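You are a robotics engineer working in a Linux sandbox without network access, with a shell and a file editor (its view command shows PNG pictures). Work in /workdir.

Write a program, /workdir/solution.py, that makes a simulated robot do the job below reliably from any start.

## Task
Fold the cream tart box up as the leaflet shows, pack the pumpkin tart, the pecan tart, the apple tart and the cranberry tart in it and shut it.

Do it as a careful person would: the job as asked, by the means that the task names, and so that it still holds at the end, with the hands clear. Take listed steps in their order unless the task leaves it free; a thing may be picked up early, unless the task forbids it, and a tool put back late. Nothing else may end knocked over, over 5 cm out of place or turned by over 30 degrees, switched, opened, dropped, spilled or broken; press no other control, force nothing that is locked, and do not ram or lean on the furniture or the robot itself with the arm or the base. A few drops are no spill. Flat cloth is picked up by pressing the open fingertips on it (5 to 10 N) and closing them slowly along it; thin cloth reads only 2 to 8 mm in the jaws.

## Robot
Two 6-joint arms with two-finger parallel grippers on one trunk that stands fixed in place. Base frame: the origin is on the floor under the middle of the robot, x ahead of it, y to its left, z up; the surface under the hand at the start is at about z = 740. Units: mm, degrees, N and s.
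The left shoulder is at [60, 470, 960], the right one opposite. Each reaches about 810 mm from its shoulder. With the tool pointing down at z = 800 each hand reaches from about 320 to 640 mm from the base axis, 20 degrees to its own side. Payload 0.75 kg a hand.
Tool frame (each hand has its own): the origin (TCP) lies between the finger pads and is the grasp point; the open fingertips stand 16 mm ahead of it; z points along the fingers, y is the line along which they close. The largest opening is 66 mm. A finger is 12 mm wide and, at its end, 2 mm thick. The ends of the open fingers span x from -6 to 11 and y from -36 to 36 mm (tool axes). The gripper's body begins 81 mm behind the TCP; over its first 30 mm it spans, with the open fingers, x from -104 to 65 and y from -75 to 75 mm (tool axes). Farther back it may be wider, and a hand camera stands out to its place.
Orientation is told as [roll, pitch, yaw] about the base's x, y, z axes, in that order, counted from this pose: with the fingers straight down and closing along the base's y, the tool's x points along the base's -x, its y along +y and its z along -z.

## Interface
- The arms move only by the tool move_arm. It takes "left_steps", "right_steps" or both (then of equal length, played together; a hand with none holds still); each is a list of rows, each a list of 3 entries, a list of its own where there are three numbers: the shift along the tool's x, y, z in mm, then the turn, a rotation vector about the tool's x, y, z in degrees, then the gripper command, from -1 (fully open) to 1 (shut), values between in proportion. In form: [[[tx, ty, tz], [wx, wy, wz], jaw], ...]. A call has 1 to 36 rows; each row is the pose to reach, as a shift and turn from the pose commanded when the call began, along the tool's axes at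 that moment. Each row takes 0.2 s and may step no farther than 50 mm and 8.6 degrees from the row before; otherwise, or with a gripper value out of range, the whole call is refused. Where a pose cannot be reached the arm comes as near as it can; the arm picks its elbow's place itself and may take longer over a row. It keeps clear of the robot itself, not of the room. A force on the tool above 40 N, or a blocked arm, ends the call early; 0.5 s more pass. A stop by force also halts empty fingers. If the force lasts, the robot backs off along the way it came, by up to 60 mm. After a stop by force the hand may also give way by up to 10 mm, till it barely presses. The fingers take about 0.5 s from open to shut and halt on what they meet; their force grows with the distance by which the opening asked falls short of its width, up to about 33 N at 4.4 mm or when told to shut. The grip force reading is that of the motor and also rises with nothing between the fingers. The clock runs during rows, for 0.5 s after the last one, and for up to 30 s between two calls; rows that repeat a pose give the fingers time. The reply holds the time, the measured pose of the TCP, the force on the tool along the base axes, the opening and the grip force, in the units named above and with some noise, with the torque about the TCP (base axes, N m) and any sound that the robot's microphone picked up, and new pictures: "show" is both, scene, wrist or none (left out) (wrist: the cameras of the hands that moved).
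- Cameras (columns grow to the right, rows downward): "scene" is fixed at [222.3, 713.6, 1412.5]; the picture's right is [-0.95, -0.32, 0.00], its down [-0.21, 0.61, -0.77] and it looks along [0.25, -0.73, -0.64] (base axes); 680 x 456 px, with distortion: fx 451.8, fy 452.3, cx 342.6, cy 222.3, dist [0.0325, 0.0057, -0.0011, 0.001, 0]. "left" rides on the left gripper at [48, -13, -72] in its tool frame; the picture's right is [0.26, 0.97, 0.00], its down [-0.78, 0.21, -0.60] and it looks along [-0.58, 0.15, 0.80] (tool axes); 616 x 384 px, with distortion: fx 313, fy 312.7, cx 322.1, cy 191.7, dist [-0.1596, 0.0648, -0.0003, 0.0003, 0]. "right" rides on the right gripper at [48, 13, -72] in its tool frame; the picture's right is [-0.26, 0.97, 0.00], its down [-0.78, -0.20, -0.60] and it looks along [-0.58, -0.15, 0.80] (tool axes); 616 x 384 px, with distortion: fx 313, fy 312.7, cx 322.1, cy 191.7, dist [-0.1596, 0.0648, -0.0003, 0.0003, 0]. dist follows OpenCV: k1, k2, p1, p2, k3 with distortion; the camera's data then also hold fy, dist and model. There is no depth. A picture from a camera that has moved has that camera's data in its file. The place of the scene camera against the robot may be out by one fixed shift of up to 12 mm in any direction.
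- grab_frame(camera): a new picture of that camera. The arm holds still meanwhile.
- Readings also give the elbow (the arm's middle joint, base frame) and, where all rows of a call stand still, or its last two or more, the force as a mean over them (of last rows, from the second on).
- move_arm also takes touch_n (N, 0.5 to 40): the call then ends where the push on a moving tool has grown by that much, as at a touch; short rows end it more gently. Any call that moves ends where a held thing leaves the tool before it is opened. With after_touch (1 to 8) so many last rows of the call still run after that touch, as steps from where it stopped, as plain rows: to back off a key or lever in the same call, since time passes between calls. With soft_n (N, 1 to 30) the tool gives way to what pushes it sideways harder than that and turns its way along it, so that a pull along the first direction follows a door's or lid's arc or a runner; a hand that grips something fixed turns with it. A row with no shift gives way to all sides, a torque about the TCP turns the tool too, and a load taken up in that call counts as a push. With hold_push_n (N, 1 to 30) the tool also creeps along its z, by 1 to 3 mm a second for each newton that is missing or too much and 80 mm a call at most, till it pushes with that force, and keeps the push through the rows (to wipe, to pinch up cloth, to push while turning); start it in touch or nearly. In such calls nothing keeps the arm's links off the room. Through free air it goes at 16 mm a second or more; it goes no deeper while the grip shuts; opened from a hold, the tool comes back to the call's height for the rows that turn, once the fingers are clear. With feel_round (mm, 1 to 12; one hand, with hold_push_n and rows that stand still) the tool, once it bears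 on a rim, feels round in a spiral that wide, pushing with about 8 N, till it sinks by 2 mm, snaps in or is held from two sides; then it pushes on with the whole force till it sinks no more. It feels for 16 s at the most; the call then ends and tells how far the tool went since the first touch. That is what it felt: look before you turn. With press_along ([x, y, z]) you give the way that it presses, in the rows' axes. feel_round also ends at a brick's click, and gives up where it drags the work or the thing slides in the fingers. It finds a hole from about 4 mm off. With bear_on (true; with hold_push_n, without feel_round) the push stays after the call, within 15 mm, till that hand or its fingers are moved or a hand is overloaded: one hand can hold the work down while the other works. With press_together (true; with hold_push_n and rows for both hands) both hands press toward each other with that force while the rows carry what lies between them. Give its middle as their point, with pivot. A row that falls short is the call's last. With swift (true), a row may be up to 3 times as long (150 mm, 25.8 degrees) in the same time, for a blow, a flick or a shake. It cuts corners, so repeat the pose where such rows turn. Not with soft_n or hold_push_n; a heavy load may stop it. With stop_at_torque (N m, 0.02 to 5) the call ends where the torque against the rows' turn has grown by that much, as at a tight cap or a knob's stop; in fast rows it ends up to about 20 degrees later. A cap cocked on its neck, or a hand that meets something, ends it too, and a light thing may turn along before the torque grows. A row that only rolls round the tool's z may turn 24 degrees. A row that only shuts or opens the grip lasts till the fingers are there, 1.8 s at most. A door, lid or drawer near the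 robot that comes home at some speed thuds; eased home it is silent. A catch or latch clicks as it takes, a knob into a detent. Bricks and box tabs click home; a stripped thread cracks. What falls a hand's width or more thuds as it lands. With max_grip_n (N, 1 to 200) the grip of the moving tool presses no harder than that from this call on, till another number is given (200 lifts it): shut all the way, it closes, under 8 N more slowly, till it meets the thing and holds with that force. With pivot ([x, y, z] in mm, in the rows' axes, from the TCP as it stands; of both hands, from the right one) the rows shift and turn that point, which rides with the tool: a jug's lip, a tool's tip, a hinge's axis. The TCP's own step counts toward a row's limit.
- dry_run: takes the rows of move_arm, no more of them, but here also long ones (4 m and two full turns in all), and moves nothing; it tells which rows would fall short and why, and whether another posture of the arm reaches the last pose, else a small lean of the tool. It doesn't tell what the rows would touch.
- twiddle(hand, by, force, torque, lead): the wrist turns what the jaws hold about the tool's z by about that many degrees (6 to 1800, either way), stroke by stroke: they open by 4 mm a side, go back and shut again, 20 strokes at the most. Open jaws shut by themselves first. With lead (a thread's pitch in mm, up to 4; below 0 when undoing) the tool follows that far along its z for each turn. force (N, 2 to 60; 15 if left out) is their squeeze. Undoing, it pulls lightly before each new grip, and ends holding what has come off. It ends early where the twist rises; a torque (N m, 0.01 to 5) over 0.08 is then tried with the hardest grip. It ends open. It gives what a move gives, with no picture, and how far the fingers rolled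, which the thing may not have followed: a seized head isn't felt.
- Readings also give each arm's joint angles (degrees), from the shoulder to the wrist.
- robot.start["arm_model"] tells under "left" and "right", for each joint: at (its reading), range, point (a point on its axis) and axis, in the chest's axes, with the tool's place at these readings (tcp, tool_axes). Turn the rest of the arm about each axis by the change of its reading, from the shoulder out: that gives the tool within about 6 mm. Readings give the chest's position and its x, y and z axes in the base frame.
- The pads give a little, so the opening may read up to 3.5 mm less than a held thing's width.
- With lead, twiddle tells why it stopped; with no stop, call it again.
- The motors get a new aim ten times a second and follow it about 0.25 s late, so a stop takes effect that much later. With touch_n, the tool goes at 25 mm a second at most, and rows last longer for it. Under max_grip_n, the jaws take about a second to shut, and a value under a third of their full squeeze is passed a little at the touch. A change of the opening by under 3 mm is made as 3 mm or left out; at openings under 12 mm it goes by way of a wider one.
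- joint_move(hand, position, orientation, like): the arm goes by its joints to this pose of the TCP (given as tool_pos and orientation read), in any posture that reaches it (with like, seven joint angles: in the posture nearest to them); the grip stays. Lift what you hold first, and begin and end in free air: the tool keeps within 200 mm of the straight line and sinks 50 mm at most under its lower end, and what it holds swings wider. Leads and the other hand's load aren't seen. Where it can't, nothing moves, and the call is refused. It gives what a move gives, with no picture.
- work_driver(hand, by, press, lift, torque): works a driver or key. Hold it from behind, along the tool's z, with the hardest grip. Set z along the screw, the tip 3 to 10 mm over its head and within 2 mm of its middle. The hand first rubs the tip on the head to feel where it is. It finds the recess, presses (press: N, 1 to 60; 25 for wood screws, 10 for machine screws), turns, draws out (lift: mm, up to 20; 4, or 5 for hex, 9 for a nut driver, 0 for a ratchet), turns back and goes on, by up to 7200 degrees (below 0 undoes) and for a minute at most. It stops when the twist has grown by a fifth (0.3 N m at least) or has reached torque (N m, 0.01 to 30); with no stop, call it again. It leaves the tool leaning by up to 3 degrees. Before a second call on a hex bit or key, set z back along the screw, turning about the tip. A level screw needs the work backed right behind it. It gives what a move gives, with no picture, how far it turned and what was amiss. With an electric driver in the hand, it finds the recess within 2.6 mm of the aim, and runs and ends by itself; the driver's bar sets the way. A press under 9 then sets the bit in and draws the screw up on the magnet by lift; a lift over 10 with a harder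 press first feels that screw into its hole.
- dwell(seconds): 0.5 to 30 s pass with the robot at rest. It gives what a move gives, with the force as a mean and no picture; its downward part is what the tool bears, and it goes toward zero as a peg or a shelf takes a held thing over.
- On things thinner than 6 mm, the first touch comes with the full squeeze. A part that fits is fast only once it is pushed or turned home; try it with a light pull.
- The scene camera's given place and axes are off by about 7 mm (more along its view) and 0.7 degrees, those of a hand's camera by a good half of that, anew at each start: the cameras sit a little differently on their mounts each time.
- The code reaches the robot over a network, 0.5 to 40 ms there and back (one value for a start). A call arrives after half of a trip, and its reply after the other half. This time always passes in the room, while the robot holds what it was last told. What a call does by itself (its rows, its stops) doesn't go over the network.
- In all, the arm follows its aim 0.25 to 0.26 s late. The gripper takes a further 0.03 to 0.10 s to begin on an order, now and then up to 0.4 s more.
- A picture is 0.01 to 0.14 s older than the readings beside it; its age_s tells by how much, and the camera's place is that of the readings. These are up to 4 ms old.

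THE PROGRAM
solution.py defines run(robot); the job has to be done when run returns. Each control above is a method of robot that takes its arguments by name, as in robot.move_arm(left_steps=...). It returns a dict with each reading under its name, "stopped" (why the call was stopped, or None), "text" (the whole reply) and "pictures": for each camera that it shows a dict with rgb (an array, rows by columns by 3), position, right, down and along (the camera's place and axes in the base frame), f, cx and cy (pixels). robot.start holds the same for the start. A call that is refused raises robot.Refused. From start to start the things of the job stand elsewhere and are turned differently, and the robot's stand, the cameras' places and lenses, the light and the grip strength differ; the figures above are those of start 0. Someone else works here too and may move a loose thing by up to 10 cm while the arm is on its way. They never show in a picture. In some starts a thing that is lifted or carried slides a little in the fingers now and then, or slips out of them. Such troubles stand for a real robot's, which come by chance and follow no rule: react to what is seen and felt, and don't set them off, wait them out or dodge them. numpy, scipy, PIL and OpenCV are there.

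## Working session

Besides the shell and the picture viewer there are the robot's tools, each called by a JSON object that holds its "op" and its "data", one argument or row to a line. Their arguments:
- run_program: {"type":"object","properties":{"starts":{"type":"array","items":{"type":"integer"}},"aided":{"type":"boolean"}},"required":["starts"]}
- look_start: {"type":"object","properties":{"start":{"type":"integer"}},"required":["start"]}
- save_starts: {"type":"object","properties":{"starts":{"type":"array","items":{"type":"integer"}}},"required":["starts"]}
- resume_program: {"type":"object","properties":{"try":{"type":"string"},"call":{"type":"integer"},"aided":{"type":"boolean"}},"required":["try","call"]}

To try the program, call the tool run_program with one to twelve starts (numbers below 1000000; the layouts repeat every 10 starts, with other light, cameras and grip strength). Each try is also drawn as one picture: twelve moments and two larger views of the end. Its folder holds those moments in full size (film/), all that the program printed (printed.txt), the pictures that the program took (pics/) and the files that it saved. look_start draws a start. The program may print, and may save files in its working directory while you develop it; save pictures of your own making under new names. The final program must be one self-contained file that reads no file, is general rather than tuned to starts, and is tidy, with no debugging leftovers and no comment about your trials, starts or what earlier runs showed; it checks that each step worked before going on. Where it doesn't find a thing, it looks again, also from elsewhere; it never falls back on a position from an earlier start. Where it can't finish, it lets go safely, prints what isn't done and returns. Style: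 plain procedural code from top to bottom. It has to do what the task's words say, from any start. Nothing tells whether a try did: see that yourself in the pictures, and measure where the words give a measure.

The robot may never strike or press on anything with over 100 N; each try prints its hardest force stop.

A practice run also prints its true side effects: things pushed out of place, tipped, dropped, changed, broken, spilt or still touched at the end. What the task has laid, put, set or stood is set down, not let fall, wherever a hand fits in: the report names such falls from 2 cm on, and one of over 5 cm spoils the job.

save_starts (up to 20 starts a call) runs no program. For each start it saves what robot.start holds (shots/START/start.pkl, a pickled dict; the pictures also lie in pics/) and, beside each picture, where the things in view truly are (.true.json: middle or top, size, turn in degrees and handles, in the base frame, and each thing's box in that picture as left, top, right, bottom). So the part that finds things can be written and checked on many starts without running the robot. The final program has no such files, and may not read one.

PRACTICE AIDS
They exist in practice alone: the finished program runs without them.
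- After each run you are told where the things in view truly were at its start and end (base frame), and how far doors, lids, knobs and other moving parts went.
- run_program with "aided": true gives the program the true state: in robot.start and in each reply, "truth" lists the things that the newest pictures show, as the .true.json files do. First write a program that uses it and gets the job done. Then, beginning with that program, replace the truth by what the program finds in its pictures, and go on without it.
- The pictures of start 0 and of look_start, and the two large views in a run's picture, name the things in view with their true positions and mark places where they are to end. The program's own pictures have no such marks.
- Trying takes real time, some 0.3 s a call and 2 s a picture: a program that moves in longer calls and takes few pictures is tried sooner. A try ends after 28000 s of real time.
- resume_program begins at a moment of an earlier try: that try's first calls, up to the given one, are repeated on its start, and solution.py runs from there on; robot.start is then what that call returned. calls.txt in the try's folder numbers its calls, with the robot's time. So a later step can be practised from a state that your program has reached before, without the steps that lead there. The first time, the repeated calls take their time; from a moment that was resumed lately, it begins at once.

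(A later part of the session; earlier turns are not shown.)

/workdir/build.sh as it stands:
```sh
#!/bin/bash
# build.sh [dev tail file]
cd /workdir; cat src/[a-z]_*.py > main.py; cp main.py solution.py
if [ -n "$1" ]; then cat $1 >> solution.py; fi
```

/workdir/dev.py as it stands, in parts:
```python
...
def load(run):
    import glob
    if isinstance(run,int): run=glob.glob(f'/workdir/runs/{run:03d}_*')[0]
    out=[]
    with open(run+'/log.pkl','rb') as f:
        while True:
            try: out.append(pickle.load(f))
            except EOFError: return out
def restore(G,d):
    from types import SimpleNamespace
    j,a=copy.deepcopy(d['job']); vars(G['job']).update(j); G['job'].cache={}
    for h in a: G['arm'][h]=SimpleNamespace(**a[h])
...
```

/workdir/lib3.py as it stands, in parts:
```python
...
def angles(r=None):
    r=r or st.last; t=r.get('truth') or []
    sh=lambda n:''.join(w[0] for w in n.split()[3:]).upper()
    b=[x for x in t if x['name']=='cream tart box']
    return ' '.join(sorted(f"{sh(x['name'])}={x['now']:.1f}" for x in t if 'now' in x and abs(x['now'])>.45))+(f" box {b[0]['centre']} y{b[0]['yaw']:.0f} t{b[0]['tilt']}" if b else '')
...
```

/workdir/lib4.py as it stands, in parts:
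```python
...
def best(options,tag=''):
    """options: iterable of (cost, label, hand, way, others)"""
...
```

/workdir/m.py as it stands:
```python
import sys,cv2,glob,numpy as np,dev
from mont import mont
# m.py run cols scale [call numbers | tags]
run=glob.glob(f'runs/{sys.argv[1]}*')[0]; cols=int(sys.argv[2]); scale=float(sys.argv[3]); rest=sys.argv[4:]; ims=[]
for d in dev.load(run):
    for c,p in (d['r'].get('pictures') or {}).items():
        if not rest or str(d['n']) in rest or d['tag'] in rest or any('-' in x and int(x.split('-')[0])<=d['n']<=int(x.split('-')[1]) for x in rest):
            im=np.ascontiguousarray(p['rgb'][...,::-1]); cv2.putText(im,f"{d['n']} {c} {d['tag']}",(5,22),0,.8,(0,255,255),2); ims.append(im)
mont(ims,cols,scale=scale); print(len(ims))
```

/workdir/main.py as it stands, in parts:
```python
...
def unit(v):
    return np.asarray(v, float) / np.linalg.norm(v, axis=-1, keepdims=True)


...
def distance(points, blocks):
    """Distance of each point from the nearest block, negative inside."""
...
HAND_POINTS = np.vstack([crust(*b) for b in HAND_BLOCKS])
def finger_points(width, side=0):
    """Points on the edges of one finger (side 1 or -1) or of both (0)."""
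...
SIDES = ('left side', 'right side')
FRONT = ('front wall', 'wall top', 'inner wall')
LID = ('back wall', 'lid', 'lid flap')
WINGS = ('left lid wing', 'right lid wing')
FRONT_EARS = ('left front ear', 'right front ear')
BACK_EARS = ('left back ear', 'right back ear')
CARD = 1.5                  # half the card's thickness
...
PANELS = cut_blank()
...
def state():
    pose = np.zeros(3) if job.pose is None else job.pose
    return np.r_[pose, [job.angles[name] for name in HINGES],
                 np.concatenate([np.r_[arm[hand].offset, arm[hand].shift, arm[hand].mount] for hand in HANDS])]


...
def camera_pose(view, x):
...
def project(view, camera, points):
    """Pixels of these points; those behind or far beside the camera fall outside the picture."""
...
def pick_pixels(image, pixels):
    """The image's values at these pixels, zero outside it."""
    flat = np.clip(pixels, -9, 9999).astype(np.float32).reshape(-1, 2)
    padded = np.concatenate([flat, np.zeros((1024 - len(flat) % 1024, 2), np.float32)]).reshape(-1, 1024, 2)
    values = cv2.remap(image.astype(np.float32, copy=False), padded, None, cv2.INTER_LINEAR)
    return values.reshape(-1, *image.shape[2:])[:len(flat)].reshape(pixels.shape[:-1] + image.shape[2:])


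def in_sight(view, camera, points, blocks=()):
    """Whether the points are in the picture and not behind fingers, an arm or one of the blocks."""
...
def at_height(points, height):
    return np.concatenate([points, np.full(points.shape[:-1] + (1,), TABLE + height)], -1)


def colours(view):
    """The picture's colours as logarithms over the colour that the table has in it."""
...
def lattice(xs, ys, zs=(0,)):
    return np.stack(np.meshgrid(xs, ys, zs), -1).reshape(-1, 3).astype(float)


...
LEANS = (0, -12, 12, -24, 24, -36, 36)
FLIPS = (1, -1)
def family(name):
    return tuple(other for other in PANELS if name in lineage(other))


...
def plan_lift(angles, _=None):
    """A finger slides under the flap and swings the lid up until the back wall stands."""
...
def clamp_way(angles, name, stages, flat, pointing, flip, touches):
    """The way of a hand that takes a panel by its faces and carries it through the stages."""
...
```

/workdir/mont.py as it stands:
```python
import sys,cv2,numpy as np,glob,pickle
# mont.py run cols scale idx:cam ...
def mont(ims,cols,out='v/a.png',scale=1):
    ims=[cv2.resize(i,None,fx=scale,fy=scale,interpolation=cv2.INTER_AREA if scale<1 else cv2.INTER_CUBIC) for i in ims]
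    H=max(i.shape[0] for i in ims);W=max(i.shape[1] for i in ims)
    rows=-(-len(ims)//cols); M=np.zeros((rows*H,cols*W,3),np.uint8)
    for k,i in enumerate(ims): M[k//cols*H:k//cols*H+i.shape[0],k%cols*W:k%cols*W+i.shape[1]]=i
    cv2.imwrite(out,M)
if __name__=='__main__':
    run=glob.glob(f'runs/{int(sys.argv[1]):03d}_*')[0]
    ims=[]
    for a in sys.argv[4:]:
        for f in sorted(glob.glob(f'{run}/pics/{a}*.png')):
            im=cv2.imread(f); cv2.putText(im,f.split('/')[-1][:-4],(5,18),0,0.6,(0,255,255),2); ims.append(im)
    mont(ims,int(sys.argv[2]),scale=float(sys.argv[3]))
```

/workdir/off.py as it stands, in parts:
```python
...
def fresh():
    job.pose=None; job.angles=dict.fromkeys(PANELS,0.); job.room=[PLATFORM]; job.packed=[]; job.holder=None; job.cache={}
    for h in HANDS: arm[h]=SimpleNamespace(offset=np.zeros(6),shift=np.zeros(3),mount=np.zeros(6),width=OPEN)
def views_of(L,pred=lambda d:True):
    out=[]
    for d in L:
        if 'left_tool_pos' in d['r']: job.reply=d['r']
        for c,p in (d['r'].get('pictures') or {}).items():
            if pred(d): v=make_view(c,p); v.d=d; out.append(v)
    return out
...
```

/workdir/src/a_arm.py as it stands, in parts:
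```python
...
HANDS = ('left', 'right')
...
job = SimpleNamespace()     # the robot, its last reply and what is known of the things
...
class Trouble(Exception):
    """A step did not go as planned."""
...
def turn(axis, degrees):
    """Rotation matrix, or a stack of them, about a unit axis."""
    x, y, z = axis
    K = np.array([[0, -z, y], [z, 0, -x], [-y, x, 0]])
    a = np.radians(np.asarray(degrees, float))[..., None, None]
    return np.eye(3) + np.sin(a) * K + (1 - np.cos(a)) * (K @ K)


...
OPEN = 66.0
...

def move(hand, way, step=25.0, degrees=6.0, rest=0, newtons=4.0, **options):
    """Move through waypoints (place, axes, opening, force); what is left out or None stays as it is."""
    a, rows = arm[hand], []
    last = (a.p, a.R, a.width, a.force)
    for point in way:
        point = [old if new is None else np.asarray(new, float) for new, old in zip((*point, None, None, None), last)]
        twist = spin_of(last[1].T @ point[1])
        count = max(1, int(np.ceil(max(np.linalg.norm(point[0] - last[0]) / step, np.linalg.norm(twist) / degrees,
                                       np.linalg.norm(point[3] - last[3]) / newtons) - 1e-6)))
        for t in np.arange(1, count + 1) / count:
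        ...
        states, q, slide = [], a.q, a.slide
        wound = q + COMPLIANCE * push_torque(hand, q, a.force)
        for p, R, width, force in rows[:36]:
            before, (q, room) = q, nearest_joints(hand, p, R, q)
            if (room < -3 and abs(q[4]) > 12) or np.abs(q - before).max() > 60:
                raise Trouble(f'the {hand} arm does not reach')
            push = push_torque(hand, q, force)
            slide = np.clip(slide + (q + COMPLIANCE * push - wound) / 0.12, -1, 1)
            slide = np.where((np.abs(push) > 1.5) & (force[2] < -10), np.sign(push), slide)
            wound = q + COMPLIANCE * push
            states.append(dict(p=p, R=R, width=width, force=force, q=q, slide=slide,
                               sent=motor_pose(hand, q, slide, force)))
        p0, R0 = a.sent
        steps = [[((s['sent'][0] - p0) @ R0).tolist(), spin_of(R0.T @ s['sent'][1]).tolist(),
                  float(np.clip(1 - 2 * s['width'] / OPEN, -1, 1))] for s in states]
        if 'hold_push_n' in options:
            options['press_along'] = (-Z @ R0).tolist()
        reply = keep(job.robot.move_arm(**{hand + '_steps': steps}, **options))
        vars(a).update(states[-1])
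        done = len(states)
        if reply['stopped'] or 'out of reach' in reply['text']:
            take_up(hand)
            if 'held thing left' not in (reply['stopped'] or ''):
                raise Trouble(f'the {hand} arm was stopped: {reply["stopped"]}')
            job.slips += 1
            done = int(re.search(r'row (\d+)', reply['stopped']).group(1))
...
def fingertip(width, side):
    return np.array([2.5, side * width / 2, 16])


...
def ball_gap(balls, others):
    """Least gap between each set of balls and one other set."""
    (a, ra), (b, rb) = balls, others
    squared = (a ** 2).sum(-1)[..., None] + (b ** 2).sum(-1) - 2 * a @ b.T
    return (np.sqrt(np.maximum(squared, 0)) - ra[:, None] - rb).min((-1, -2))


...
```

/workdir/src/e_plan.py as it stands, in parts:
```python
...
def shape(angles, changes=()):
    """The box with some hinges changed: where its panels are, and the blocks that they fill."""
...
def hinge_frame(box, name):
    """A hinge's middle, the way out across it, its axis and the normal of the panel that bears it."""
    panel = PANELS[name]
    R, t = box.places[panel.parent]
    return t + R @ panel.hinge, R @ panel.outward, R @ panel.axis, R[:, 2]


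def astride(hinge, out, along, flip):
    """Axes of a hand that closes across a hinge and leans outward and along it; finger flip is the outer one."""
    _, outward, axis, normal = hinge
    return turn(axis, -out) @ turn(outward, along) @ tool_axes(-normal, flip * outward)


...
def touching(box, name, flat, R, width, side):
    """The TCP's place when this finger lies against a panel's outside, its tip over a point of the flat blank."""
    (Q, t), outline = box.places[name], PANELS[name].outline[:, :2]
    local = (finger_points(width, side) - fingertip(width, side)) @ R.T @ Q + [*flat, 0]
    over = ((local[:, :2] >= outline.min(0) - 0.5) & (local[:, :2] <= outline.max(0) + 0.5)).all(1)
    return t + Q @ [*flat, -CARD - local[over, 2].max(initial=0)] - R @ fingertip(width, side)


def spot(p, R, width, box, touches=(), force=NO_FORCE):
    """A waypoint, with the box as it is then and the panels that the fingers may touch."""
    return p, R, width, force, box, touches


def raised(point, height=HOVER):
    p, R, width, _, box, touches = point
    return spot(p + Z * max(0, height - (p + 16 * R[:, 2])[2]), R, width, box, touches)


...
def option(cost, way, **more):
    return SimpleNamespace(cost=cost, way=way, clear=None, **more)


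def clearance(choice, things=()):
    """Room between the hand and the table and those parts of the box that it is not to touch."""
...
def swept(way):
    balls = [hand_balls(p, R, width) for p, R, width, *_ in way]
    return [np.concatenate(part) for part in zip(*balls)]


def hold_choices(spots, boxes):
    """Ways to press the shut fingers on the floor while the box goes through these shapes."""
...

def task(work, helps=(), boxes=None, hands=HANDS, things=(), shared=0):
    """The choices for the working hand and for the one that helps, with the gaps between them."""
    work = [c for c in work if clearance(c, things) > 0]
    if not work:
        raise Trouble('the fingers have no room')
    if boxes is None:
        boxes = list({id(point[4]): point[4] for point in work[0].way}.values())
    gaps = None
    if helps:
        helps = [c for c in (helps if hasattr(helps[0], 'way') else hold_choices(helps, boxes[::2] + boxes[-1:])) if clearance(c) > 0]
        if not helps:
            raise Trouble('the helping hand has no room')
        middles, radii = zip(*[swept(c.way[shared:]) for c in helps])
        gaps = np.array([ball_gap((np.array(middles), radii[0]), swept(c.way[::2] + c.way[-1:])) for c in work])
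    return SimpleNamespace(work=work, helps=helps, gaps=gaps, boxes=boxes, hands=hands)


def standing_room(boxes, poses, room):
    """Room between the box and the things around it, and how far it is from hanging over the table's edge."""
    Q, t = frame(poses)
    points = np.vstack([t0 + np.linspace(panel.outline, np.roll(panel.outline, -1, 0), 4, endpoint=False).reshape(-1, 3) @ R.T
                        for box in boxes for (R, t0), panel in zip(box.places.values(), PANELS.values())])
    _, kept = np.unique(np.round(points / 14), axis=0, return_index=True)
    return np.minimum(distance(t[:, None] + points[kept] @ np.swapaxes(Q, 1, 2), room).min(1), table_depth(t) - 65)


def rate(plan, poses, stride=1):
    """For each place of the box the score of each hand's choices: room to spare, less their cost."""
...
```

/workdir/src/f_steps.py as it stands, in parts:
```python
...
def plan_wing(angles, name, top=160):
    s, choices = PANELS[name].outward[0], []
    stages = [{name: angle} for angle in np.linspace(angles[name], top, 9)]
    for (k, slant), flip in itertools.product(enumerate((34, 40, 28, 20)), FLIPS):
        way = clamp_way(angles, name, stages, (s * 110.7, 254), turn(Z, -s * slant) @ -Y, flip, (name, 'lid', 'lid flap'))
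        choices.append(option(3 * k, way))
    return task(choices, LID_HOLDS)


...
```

View /workdir/v/a.png

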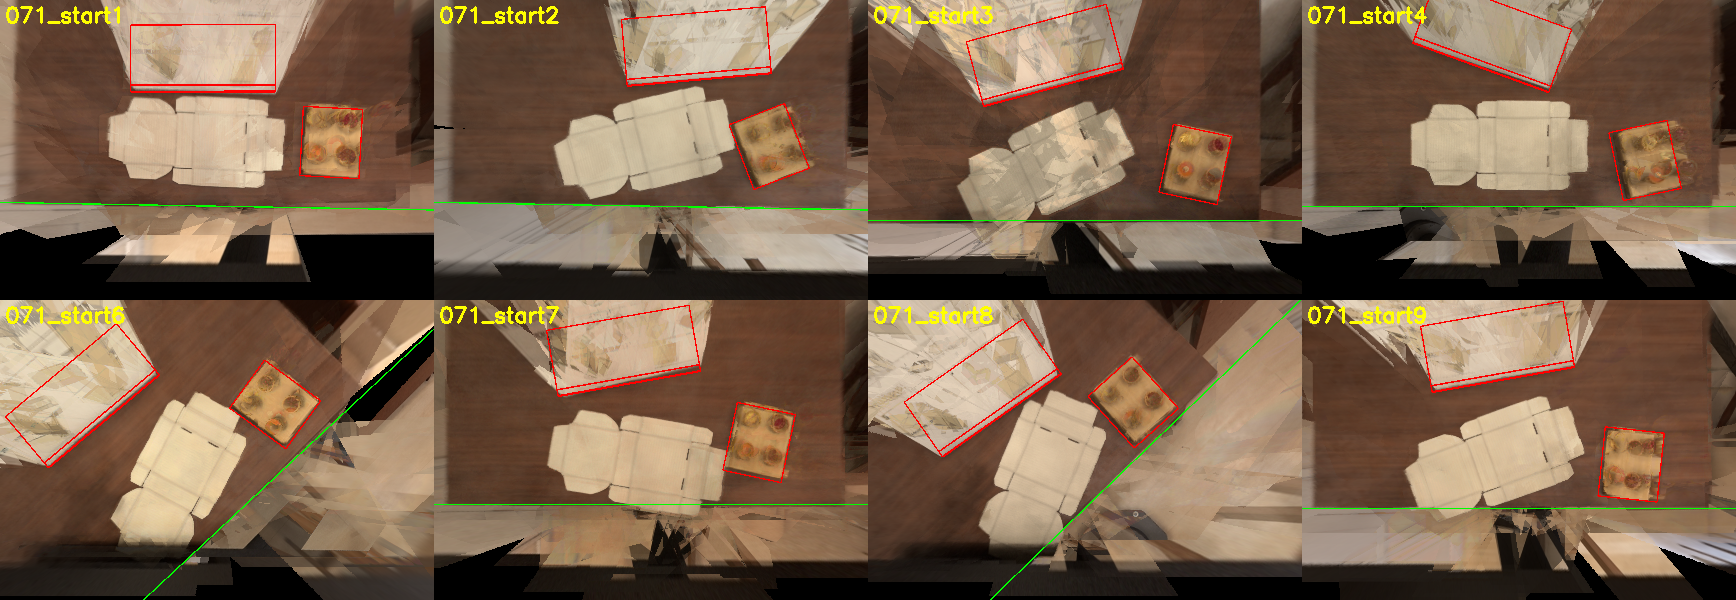

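```bash
cd /workdir; python - <<'EOF'
import re
p='src/e_plan.py'; s=open(p).read()
old=s[s.index("def task("):s.index("def standing_room(")]
new='''def task(work, helps=(), hands=HANDS, things=(), together=((slice(None), slice(None)),)):
    """The choices for the working hand and for the one that helps, with the gaps between them.

    helps are choices or spots on the floor to hold; together pairs the parts of two ways that run at once.
    """
    work = [c for c in work if clearance(c, things) > 0]
    if not work:
        raise Trouble('the fingers have no room')
    boxes, gaps = list({id(point[4]): point[4] for point in work[0].way}.values()), 1e3
    if helps:
        helps = [c for c in (helps if hasattr(helps[0], 'way') else hold_choices(helps, boxes[::2] + boxes[-1:])) if clearance(c) > 0]
        if not helps:
            raise Trouble('the helping hand has no room')
        for mine, theirs in together:
            middles, radii = zip(*[swept(c.way[theirs]) for c in helps])
            gaps = np.minimum(gaps, [ball_gap((np.array(middles), radii[0]), swept(c.way[mine])) for c in work])
    return SimpleNamespace(work=work, helps=helps, gaps=gaps, boxes=boxes, hands=hands)


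'''
s=s.replace(old,new); open(p,'w').write(s)
p='src/a_arm.py'; s=open(p).read()
s=s.replace("rest=0, newtons=4.0, **options):\n    \"\"\"Move through","rest=0, newtons=4.0, gliding=False, **options):\n    \"\"\"Move through")
s=s.replace("(force[2] < -10), np.sign(push), slide)","(force[2] < -10) & (not gliding), np.sign(push), slide)")
s=s.replace("""        if 'hold_push_n' in options:
            options['press_along'] = (-Z @ R0).tolist()
""","")
open(p,'w').write(s)
EOF
cat > src/h_shut.py <<'EOF'


# ---------------------------------------------------------------- shutting the lid

def on_outside(box, name, y, off=0.0):
    R, t = box.places[name]
    return t + R @ [0, y, -CARD - off]


def shut_from_behind(angles, scale, along, roll):
    """The shut fingers push the lid up and over, and then go down to back the back wall."""
    hinge, start, way = hinge_frame(shape(angles), 'back wall'), np.array([angles['back wall'], angles['lid']]), []
    # hinge angles, the fingertips' distance from the lid's hinge, and the hand's lean
    stages = ((start - [4, 2], 185, 66), (start - [4, 2], 130, 66), ((35, 12), 130, 66), ((55, 16), 130, 66), ((72, 21), 110, 66),
              ((84, 24), 80, 66), ((89, 28), 58, 62), ((90, 38), 58, 55), ((90, 48), 60, 48), ((90, 57), 66, 42),
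              ((90, 63), 74, 38), ((89, 68), 82, 35))
    for k, (bends, reach, out) in enumerate(stages):
        R = astride(hinge, 66 - (66 - out) * scale, along, 1) @ turn(Z, roll)
        now = shape(angles, zip(LID, np.maximum(bends, start) if k > 1 else bends))
        p = touching(now, 'lid', (0, 134 + min(reach, 130)), R, 0, 0) + max(0, reach - 130) * now.places['lid'][0][:, 1]
        way.append(spot(p, R, 0, now, LID))
    wall = touching(now, 'back wall', (0, 117), R, 0, 0)
    for point in (p + [0, 20, 12], wall + [0, 20, 45], wall + 12 * Y, wall, wall + [0, 40, 10]):
        way.append(spot(point, R, 0, now, LID))
    return way


def shut_from_the_front(angles, along, flip, lean):
    """The fingers back the front wall; then they take the lid's corner, tuck the flap in and press the lid down."""
    def box(lid, flap):
        return shape(angles, zip(LID, (88, lid, flap)))

    hinge, flap, touches = hinge_frame(shape(angles), 'front wall'), min(angles['lid flap'], 88), FRONT + LID
    R = astride(hinge, 45, along, flip)
    wall = touching(box(62, flap), 'front wall', (0, -119.5), R, 0, 0)
    way = [spot(wall + by, R, 0, box(62, flap), FRONT) for by in ([0, -30, 60], -15 * Y, 0, -35 * Y, [0, -35, 70])]
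    # the lid's and the flap's angles, the outer finger's place on the flap, and the fingers' gaps to flap and lid
    for lid, bend, reach, off, above in ((60, flap, 32, 10, 12), (70, flap, 32, 10, 0), (70, flap, 32, 0, 0), (71, 90, 32, 0, 0),
                                         (72, 103, 32, 0, 0), (77, 100, 28, 0, 0), (81, 95, 20, 0, 0)):
        top, front = on_outside(box(lid, bend), 'lid', 262, above), on_outside(box(lid, bend), 'lid flap', 286 + reach, off)
        R = astride(hinge, np.degrees(np.arctan2((top - front)[2], (top - front)[1])), along, flip)
        width = min(np.linalg.norm(top - front), OPEN)
        way.append(spot((top + front) / 2 - R @ fingertip(0, 0), R, width, box(lid, bend), touches))
    R = astride(hinge, lean, along, flip)
    for lid in (81, 86, 90):
        way.append(spot(touching(box(lid, 90), 'lid', (0, 262), R, 52, -flip), R, 52, box(lid, 90), touches))
    return way + [raised(way[-1], 120)]


def plan_shut(angles, _=None):
    front = [option(abs(along) / 6 + (lean - 15) / 5, shut_from_the_front(angles, along, flip, lean))
             for along, flip, lean in itertools.product(LEANS, FLIPS, (15, 28))]
    rear = [option(abs(along) / 6 + 4 * (1 - scale), shut_from_behind(angles, scale, along, roll))
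            for scale, along, roll in itertools.product((1, 0.65, 0.3), LEANS, (0, 90, 180, 270))]
    plan = task(front, rear, together=((slice(0, 3), slice(0, 12, 3)), (slice(2, 7), slice(11, 12)),
                                       (slice(6, 7), slice(11, 16)), (slice(6, None), slice(15, 17))))
    plan.boxes = [shape(angles), plan.boxes[-1]]
    return plan
EOF
cat > src/j_steps.py <<'EOF'


# ---------------------------------------------------------------- the leaflet's steps

def step(words, name, plan, act, after):
    return SimpleNamespace(words=words, name=name, plan=plan, act=act, after=after)


def fold_steps():
    steps = []
    for side in SIDES:
        steps += [step(f'lift the {side}', side, plan_pick, pick, {side: 18}),
                  step(f'fold the {side} up', side, plan_side, fold_side, {**dict.fromkeys(family(side), -27), side: 90})]
    for ear in FRONT_EARS + BACK_EARS:
        steps.append(step(f'fold the {ear} in', ear, plan_ear, fold_ear, {ear: 88, PANELS[ear].parent: 84}))
    steps += [step('lift the inner wall', 'inner wall', plan_pick, pick, {'wall top': 10, 'inner wall': 5}),
              step('fold the front wall up', 'front wall', plan_raise, raise_front, dict(zip(FRONT, (51, 26, 10)))),
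              step('roll the inner wall in', 'inner wall', plan_roll, roll_front, dict(zip(FRONT + SIDES + FRONT_EARS, (90, 79, 100, 90, 90, 90, 90)))),
              step('lift the lid flap', 'lid flap', plan_pick, pick, {'lid flap': 19}),
              step('fold the back wall up', 'back wall', plan_lift, lift_lid, dict(zip(LID, (42, 14, 15))))]
    for wing in WINGS:
        steps.append(step(f'fold the {wing}', wing, plan_wing, None, {wing: 89, 'lid flap': 0}))
    steps.append(step('fold the lid flap', 'lid flap', plan_flap, None, dict(zip(LID, (17, 13, 70)))))
    steps.append(step('shut the lid', 'lid', plan_shut, None, {}))
    return steps
EOF
./build.sh; cat > t8.py <<'EOF'
from off import *
import sys
np.set_printoptions(precision=0,suppress=True,linewidth=200)
def snap(k):
    run=glob.glob(f'runs/07[01]_start{k}')[0]; fresh(); L=dev.load(run); d=[d for d in L if d['tag']=='surveyed'][0]; dev.restore(vars(M),d); job.reply=[d['r'] for d in L if 'left_tool_pos' in d['r']][-1]
if __name__=='__main__':
    snap(0); ang=dict(job.angles)
    P=lattice(np.arange(300,521,40),np.arange(-100,221,40),np.arange(-30,71,20))
    for s in fold_steps():
        t=time.time()
        try: plan=s.plan(ang,s.name)
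        except Trouble as e: print(s.words,e); ang.update(s.after); continue
        t1=time.time(); sc=rate(plan,P,3); best={h:v[0].max((1,2)) for h,v in sc.items()}; b=np.max(list(best.values()),0); room=standing_room(plan.boxes,P,job.room); b[room<8]=-99
        print(f'{s.words:32}',len(plan.work),len(plan.helps),'clear %.0f'%max(c.clear for c in plan.work),'t %.1f %.1f'%(t1-t,time.time()-t1),'best %.1f'%b.max(),P[b.argmax()],[(h,int((v[room>8]>b.max()-6).sum())) for h,v in best.items()],int((b>-40).sum()),int((room>8).sum()))
        ang.update(s.after)
EOF
python t8.py
```

```text
lift the left side               30 0 clear 18 t 0.1 0.2 best 18.0 [380. -20. -30.] [('left', 127), ('right', 11)] 141 142
fold the left side up            56 704 clear 18 t 4.1 1.4 best 16.3 [460. -20.  70.] [('left', 21), ('right', 73)] 109 142
lift the right side              30 0 clear 18 t 0.1 0.2 best 18.0 [380. -20. -30.] [('left', 101), ('right', 5)] 138 149
fold the right side up           56 548 clear 18 t 3.2 1.1 best 15.9 [380. -20. -30.] [('left', 45), ('right', 11)] 104 149
fold the left front ear in       74 352 clear 18 t 2.0 0.9 best 16.3 [420. -20.  50.] [('left', 0), ('right', 51)] 81 148
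fold the right front ear in      72 350 clear 18 t 2.1 0.8 best 16.3 [380. -20.  10.] [('left', 0), ('right', 30)] 51 151
fold the left back ear in        72 309 clear 18 t 2.0 0.9 best 16.3 [380. -20. -30.] [('left', 36), ('right', 2)] 98 151
fold the right back ear in       72 294 clear 18 t 1.8 0.8 best 16.3 [380. -20.  10.] [('left', 48), ('right', 0)] 107 151
lift the inner wall              24 0 clear 14 t 0.1 0.2 best 13.9 [380. -20.  10.] [('left', 19), ('right', 5)] 84 151
fold the front wall up           20 148 clear 18 t 0.4 0.4 best 10.8 [380.  20.  10.] [('left', 0), ('right', 60)] 76 151
roll the inner wall in           28 134 clear 18 t 0.6 0.4 best 10.8 [380. -60. -10.] [('left', 0), ('right', 80)] 102 176
lift the lid flap                10 0 clear 18 t 0.0 0.1 best 18.0 [ 380. -100.  -10.] [('left', 109), ('right', 0)] 117 192
fold the back wall up            28 27 clear 18 t 0.4 0.3 best -81.0 [ 380. -100.  -10.] [('left', 98), ('right', 0)] 0 117
fold the left lid wing           2 279 clear 5 t 0.2 0.4 best -1.4 [ 380. -100.   10.] [('left', 60), ('right', 0)] 102 177
fold the right lid wing          2 276 clear 2 t 0.2 0.3 best 1.4 [ 380. -100.   10.] [('left', 69), ('right', 0)] 86 202
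fold the lid flap                30 278 clear 18 t 0.7 0.5 best 8.8 [380. -60. -10.] [('left', 93), ('right', 0)] 135 202
shut the lid                     28 63 clear 18 t 1.1 0.4 best 15.2 [380.  60.  10.] [('left', 0), ('right', 23)] 82 153
```

```bash
cd /workdir; python - <<'EOF'
p='src/e_plan.py'; s=open(p).read()
s=s.replace("def task(work, helps=(), hands=HANDS, things=(), together=((slice(None), slice(None)),)):","""HOLDING = ((slice(None), slice(-1, None)), (slice(0, 1), slice(None)), (slice(-1, None), slice(None)))


def task(work, helps=(), hands=HANDS, things=(), together=HOLDING):""")
open(p,'w').write(s)
EOF
./build.sh; cat > t9.py <<'EOF'
from t8 import *
snap(0); ang=dict(job.angles); A={}
for s in fold_steps(): A[s.words]=dict(ang); ang.update(s.after)
def why(way):
    for k,(p,R,width,_,box,touches) in enumerate(way):
        body, fingers = HAND_POINTS @ R.T + p, finger_points(width)[::2] @ R.T + p
        d={('body',n):distance(body,[b]).min() for n,b in box.blocks.items()}; d.update({('fing',n):3*distance(fingers,[b]).min() for n,b in box.blocks.items() if n not in touches and n!='floor'}); d['table']=body[:,2].min()
        m=min(d,key=d.get); 
        if d[m]<18: print('   ',k,m,round(d[m]))
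if __name__=='__main__':
    pl=plan_lift(A['fold the back wall up']); print(pl.gaps.max(),[ (round(c.clear),c.cost) for c in pl.helps][:30])
    for name in WINGS:
        a=A[f'fold the {name}']; s=PANELS[name].outward[0]
        for slant in (20,28,34,40,46,52):
            print(name,slant); why(clamp_way(a,name,[{name:x} for x in np.linspace(0,160,9)],(s*110.7,254),turn(Z,-s*slant)@-Y,1,(name,'lid','lid flap')))
EOF
python t9.py
```

```text
60.173799269139124 [(6, 1.7333333333333334), (4, 2.6666666666666665), (10, 3.2333333333333334), (12, 3.2333333333333334), (10, 3.2333333333333334), (3, 3.2333333333333334), (1, 3.2333333333333334), (1, 3.2333333333333334), (3, 3.2333333333333334), (8, 4.733333333333333), (10, 4.733333333333333), (12, 4.733333333333333), (10, 4.733333333333333), (5, 4.733333333333333), (3, 4.733333333333333), (1, 4.733333333333333), (1, 4.733333333333333), (3, 4.733333333333333), (10, 6.233333333333333), (12, 6.233333333333333), (10, 6.233333333333333), (8, 6.233333333333333), (3, 6.233333333333333), (1, 6.233333333333333), (1, 6.233333333333333), (3, 6.233333333333333), (5, 6.233333333333333)]
left lid wing 20
    7 ('body', 'lid flap') 10
    8 ('body', 'lid flap') 1
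    9 ('body', 'lid flap') 6
left lid wing 28
    7 ('body', 'lid flap') 12
    8 ('body', 'lid flap') 5
    9 ('body', 'lid flap') 6
left lid wing 34
    7 ('body', 'lid flap') 12
    8 ('body', 'lid flap') -1
    9 ('body', 'lid flap') 1
left lid wing 40
    7 ('body', 'lid flap') 16
    8 ('body', 'lid flap') 3
    9 ('body', 'lid flap') -1
left lid wing 46
    8 ('body', 'lid flap') 0
    9 ('body', 'lid flap') -1
left lid wing 52
    8 ('body', 'lid flap') 1
    9 ('body', 'lid flap') 2
right lid wing 20
    7 ('body', 'lid flap') 15
    8 ('body', 'lid flap') 6
    9 ('body', 'lid flap') 0
right lid wing 28
    7 ('body', 'lid flap') 14
    8 ('body', 'lid flap') -1
    9 ('body', 'lid flap') -1
right lid wing 34
    7 ('body', 'lid flap') 18
    8 ('body', 'lid flap') 2
    9 ('body', 'lid flap') -1
right lid wing 40
    8 ('body', 'lid flap') 1
    9 ('body', 'lid flap') 0
right lid wing 46
    8 ('body', 'lid flap') 1
    9 ('body', 'lid flap') 2
right lid wing 52
    8 ('body', 'lid flap') 0
    9 ('body', 'lid flap') -1
```

```bash
cd /workdir; python - <<'EOF'
p='src/f_steps.py'; s=open(p).read()
s=s.replace("""    stages = [{name: angle} for angle in np.linspace(angles[name], top, 9)]
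""","""    stages = [{name: angle} for angle in np.linspace(angles[name], top, 9)]
    for stage in stages[4:]:
        stage['lid flap'] = -60     # the hand brushes the flap aside
""")
open(p,'w').write(s)
EOF
./build.sh; python t8.py | tail -6
```

```text
lift the lid flap                10 0 clear 18 t 0.0 0.1 best 18.0 [ 380. -100.  -10.] [('left', 109), ('right', 0)] 117 192
fold the back wall up            28 27 clear 18 t 0.4 0.3 best 11.6 [380. -20. -10.] [('left', 64), ('right', 0)] 78 117
fold the left lid wing           7 279 clear 18 t 0.3 0.5 best 8.2 [ 380. -100.   10.] [('left', 85), ('right', 3)] 106 177
fold the right lid wing          7 276 clear 18 t 0.3 0.4 best 8.2 [ 380. -100.   10.] [('left', 70), ('right', 0)] 89 202
fold the lid flap                30 278 clear 18 t 0.7 0.6 best 11.8 [380. -20. -30.] [('left', 88), ('right', 1)] 135 202
shut the lid                     28 63 clear 18 t 1.3 0.5 best 15.2 [380.  60.  10.] [('left', 0), ('right', 23)] 82 153
```

```bash
cd /workdir; cat > t10.py <<'EOF'
from t8 import *
ims=[]
for k in (0,2,5,6):
    snap(k); L=dev.load(glob.glob(f'runs/07[01]_start{k}')[0]); V=views_of(L); x=state()
    def score(v):
        cam=camera_pose(v,x); P=at_height(job.board[:2]+lattice(np.arange(-60,61,20),np.arange(-60,61,20))[:,:2],30)
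        return in_sight(v,cam,P).mean()/np.linalg.norm(cam[0]-P.mean(0))
    for v in sorted(V,key=score)[-2:]:
        c=project(v,camera_pose(v,x),at_height(job.board[:2],20)).astype(int); im=np.pad(v.rgb[...,::-1],((110,110),(110,110),(0,0)))[c[1]+20:c[1]+200,c[0]:c[0]+220].astype(np.uint8)
        ims.append(cv2.resize(im,None,fx=2,fy=2,interpolation=cv2.INTER_CUBIC))
mont(ims,4)
EOF
python t10.py; python m.py 065 4 .5 | tail -1; python t10.py
```

```text
Traceback (most recent call last):
  File "/workdir/m.py", line 6, in <module>
    for c,p in (d['r'].get('pictures') or {}).items():
                ~^^^^^
TypeError: list indices must be integers or slices, not str
```

View /workdir/v/a.png

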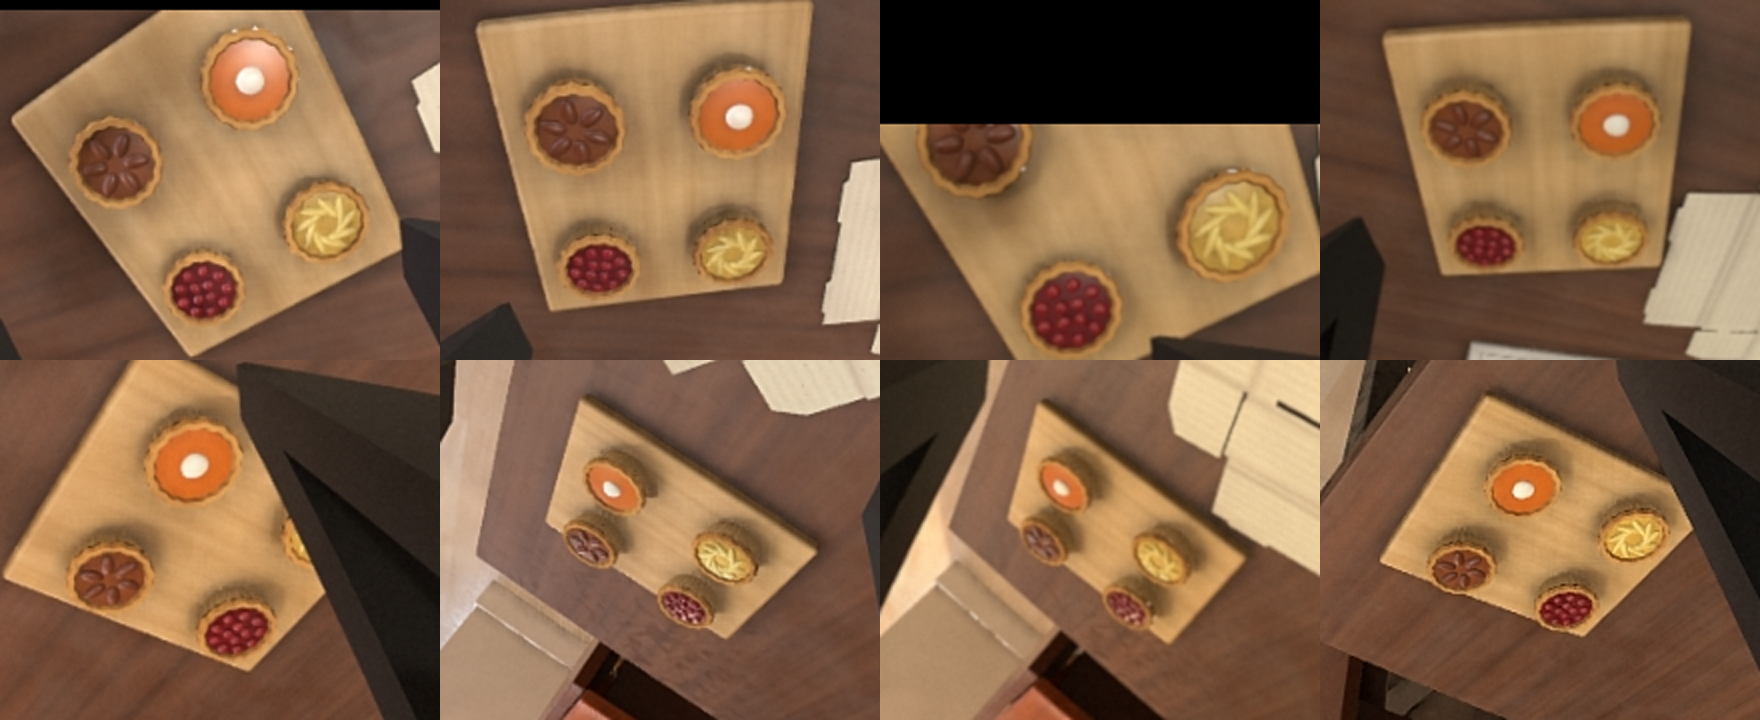

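```bash
cd /workdir; cat >> off.py <<'EOF'
def truth_of(L):
    T={}
    for d in L:
        for t in d['r'].get('truth') or []: T[t['name']]=t
    return T
EOF
cat > t11.py <<'EOF'
from t8 import *
np.set_printoptions(precision=2,suppress=True,linewidth=200)
from scipy.optimize import minimize
prof={}; H=[]
rs=np.arange(0,30,1.); an=np.radians(np.arange(0,360,7.5)); ring=np.stack([np.cos(an),np.sin(an),0*an],1)
for k in range(10):
    snap(k); L=dev.load(glob.glob(f'runs/07[01]_start{k}')[0]); V=[v for v in views_of(L) if v.camera!='scene']; x=state(); T=truth_of(L); cams=[camera_pose(v,x) for v in V]
    b=T['serving board']['centre']
    for name in ('pumpkin','pecan','apple','cranberry'):
        c=np.array(T[name+' tart']['centre'],float)+[*(job.board[:2]-b[:2]),9]
        S=[(v,cam) for v,cam in zip(V,cams) if in_sight(v,cam,c+30*ring).all() and unit(cam[0]-c)[2]>.6]
        if not S: continue
        def sample(c,r): return np.array([pick_pixels(colours(v),project(v,cam,c+r[:,None,None]*ring)) for v,cam in S])
        def f(c):
            a=sample(c,np.array([18.,19,21.5,22.5])); return -np.linalg.norm((a[:,2:].mean((1,2))-a[:,:2].mean((1,2)))@np.array([[.3,.3,.3],[1,-1,0],[0,1,-1]]).T,axis=1).mean()
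        c0=min((c+[i,j,0] for i in range(-8,9,2) for j in range(-8,9,2)),key=f)
        c1=minimize(f,c0,method='Nelder-Mead',options=dict(initial_simplex=c0+np.vstack([np.zeros(3),np.eye(3)]))).x
        if len(S)>2: H.append((name,round(c1[2]-740,1)))
        a=np.median(sample(c1,rs),2); prof.setdefault(name,[]).extend(np.stack([a[...,1],a[...,0]-a[...,1],a[...,1]-a[...,2]],-1))
for name,a in prof.items():
    a=np.array(a); print(name,len(a),[h for n,h in H if n==name])
    for r in (2,10,15,18,19,20,21,22,23,24,25,26,28): print('  ',r,np.median(a[:,r],0),a[:,r].std(0))
EOF
python t11.py
```

```text
pumpkin 13 []
   2 [ 1.11 -0.3  -0.14] [0.05 0.02 0.01]
   10 [0.36 0.28 0.55] [0.07 0.04 0.11]
   15 [0.35 0.29 0.63] [0.05 0.03 0.09]
   18 [0.34 0.24 0.54] [0.05 0.04 0.09]
   19 [0.36 0.2  0.49] [0.07 0.05 0.09]
   20 [0.41 0.14 0.43] [0.08 0.05 0.08]
   21 [0.47 0.07 0.39] [0.07 0.05 0.07]
   22 [0.53 0.03 0.35] [0.06 0.04 0.05]
   23 [ 0.57 -0.    0.3 ] [0.04 0.03 0.03]
   24 [ 0.57 -0.02  0.29] [0.03 0.02 0.03]
   25 [ 0.55 -0.04  0.25] [0.04 0.02 0.03]
   26 [ 0.54 -0.06  0.22] [0.04 0.02 0.03]
   28 [ 0.54 -0.09  0.16] [0.07 0.02 0.02]
pecan 15 []
   2 [-0.    0.19  0.18] [0.06 0.02 0.04]
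   10 [-0.1   0.19  0.12] [0.04 0.02 0.03]
   15 [-0.07  0.19  0.17] [0.04 0.01 0.05]
   18 [-0.06  0.17  0.25] [0.05 0.01 0.05]
   19 [0.06 0.13 0.29] [0.07 0.01 0.04]
   20 [0.2  0.08 0.32] [0.07 0.01 0.02]
   21 [0.39 0.02 0.3 ] [0.07 0.02 0.02]
   22 [ 0.52 -0.01  0.29] [0.06 0.02 0.02]
   23 [ 0.58 -0.02  0.28] [0.05 0.01 0.01]
   24 [ 0.58 -0.03  0.28] [0.05 0.01 0.02]
   25 [ 0.54 -0.03  0.26] [0.06 0.01 0.02]
   26 [ 0.5  -0.05  0.22] [0.07 0.02 0.03]
   28 [ 0.52 -0.09  0.14] [0.09 0.02 0.04]
apple 15 [np.float64(26.8)]
   2 [ 0.81 -0.12  0.49] [0.07 0.02 0.03]
   10 [ 0.92 -0.18  0.32] [0.06 0.02 0.02]
   15 [ 0.82 -0.14  0.37] [0.07 0.02 0.03]
   18 [ 0.73 -0.1   0.44] [0.07 0.01 0.02]
   19 [ 0.7  -0.08  0.44] [0.08 0.02 0.01]
   20 [ 0.65 -0.06  0.43] [0.09 0.02 0.01]
   21 [ 0.6  -0.04  0.42] [0.09 0.01 0.02]
   22 [ 0.56 -0.03  0.41] [0.08 0.01 0.01]
   23 [ 0.52 -0.02  0.39] [0.08 0.02 0.02]
   24 [ 0.51 -0.02  0.36] [0.07 0.02 0.03]
   25 [ 0.51 -0.02  0.33] [0.07 0.01 0.03]
   26 [ 0.48 -0.03  0.29] [0.07 0.02 0.03]
   28 [ 0.57 -0.08  0.19] [0.07 0.02 0.04]
cranberry 13 []
   2 [-0.66  0.73 -0.26] [0.07 0.05 0.01]
   10 [-0.68  0.74 -0.25] [0.09 0.07 0.01]
   15 [-0.46  0.61 -0.24] [0.08 0.05 0.02]
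   18 [-0.48  0.54 -0.03] [0.08 0.03 0.06]
   19 [-0.33  0.42  0.11] [0.06 0.02 0.04]
   20 [-0.05  0.24  0.2 ] [0.06 0.03 0.02]
   21 [0.21 0.12 0.24] [0.07 0.03 0.01]
   22 [0.43 0.03 0.25] [0.07 0.03 0.01]
   23 [ 0.56 -0.02  0.26] [0.08 0.02 0.01]
   24 [ 0.55 -0.04  0.26] [0.07 0.02 0.02]
   25 [ 0.57 -0.05  0.26] [0.06 0.02 0.01]
   26 [ 0.55 -0.06  0.25] [0.07 0.02 0.02]
   28 [ 0.52 -0.08  0.19] [0.11 0.03 0.03]
```

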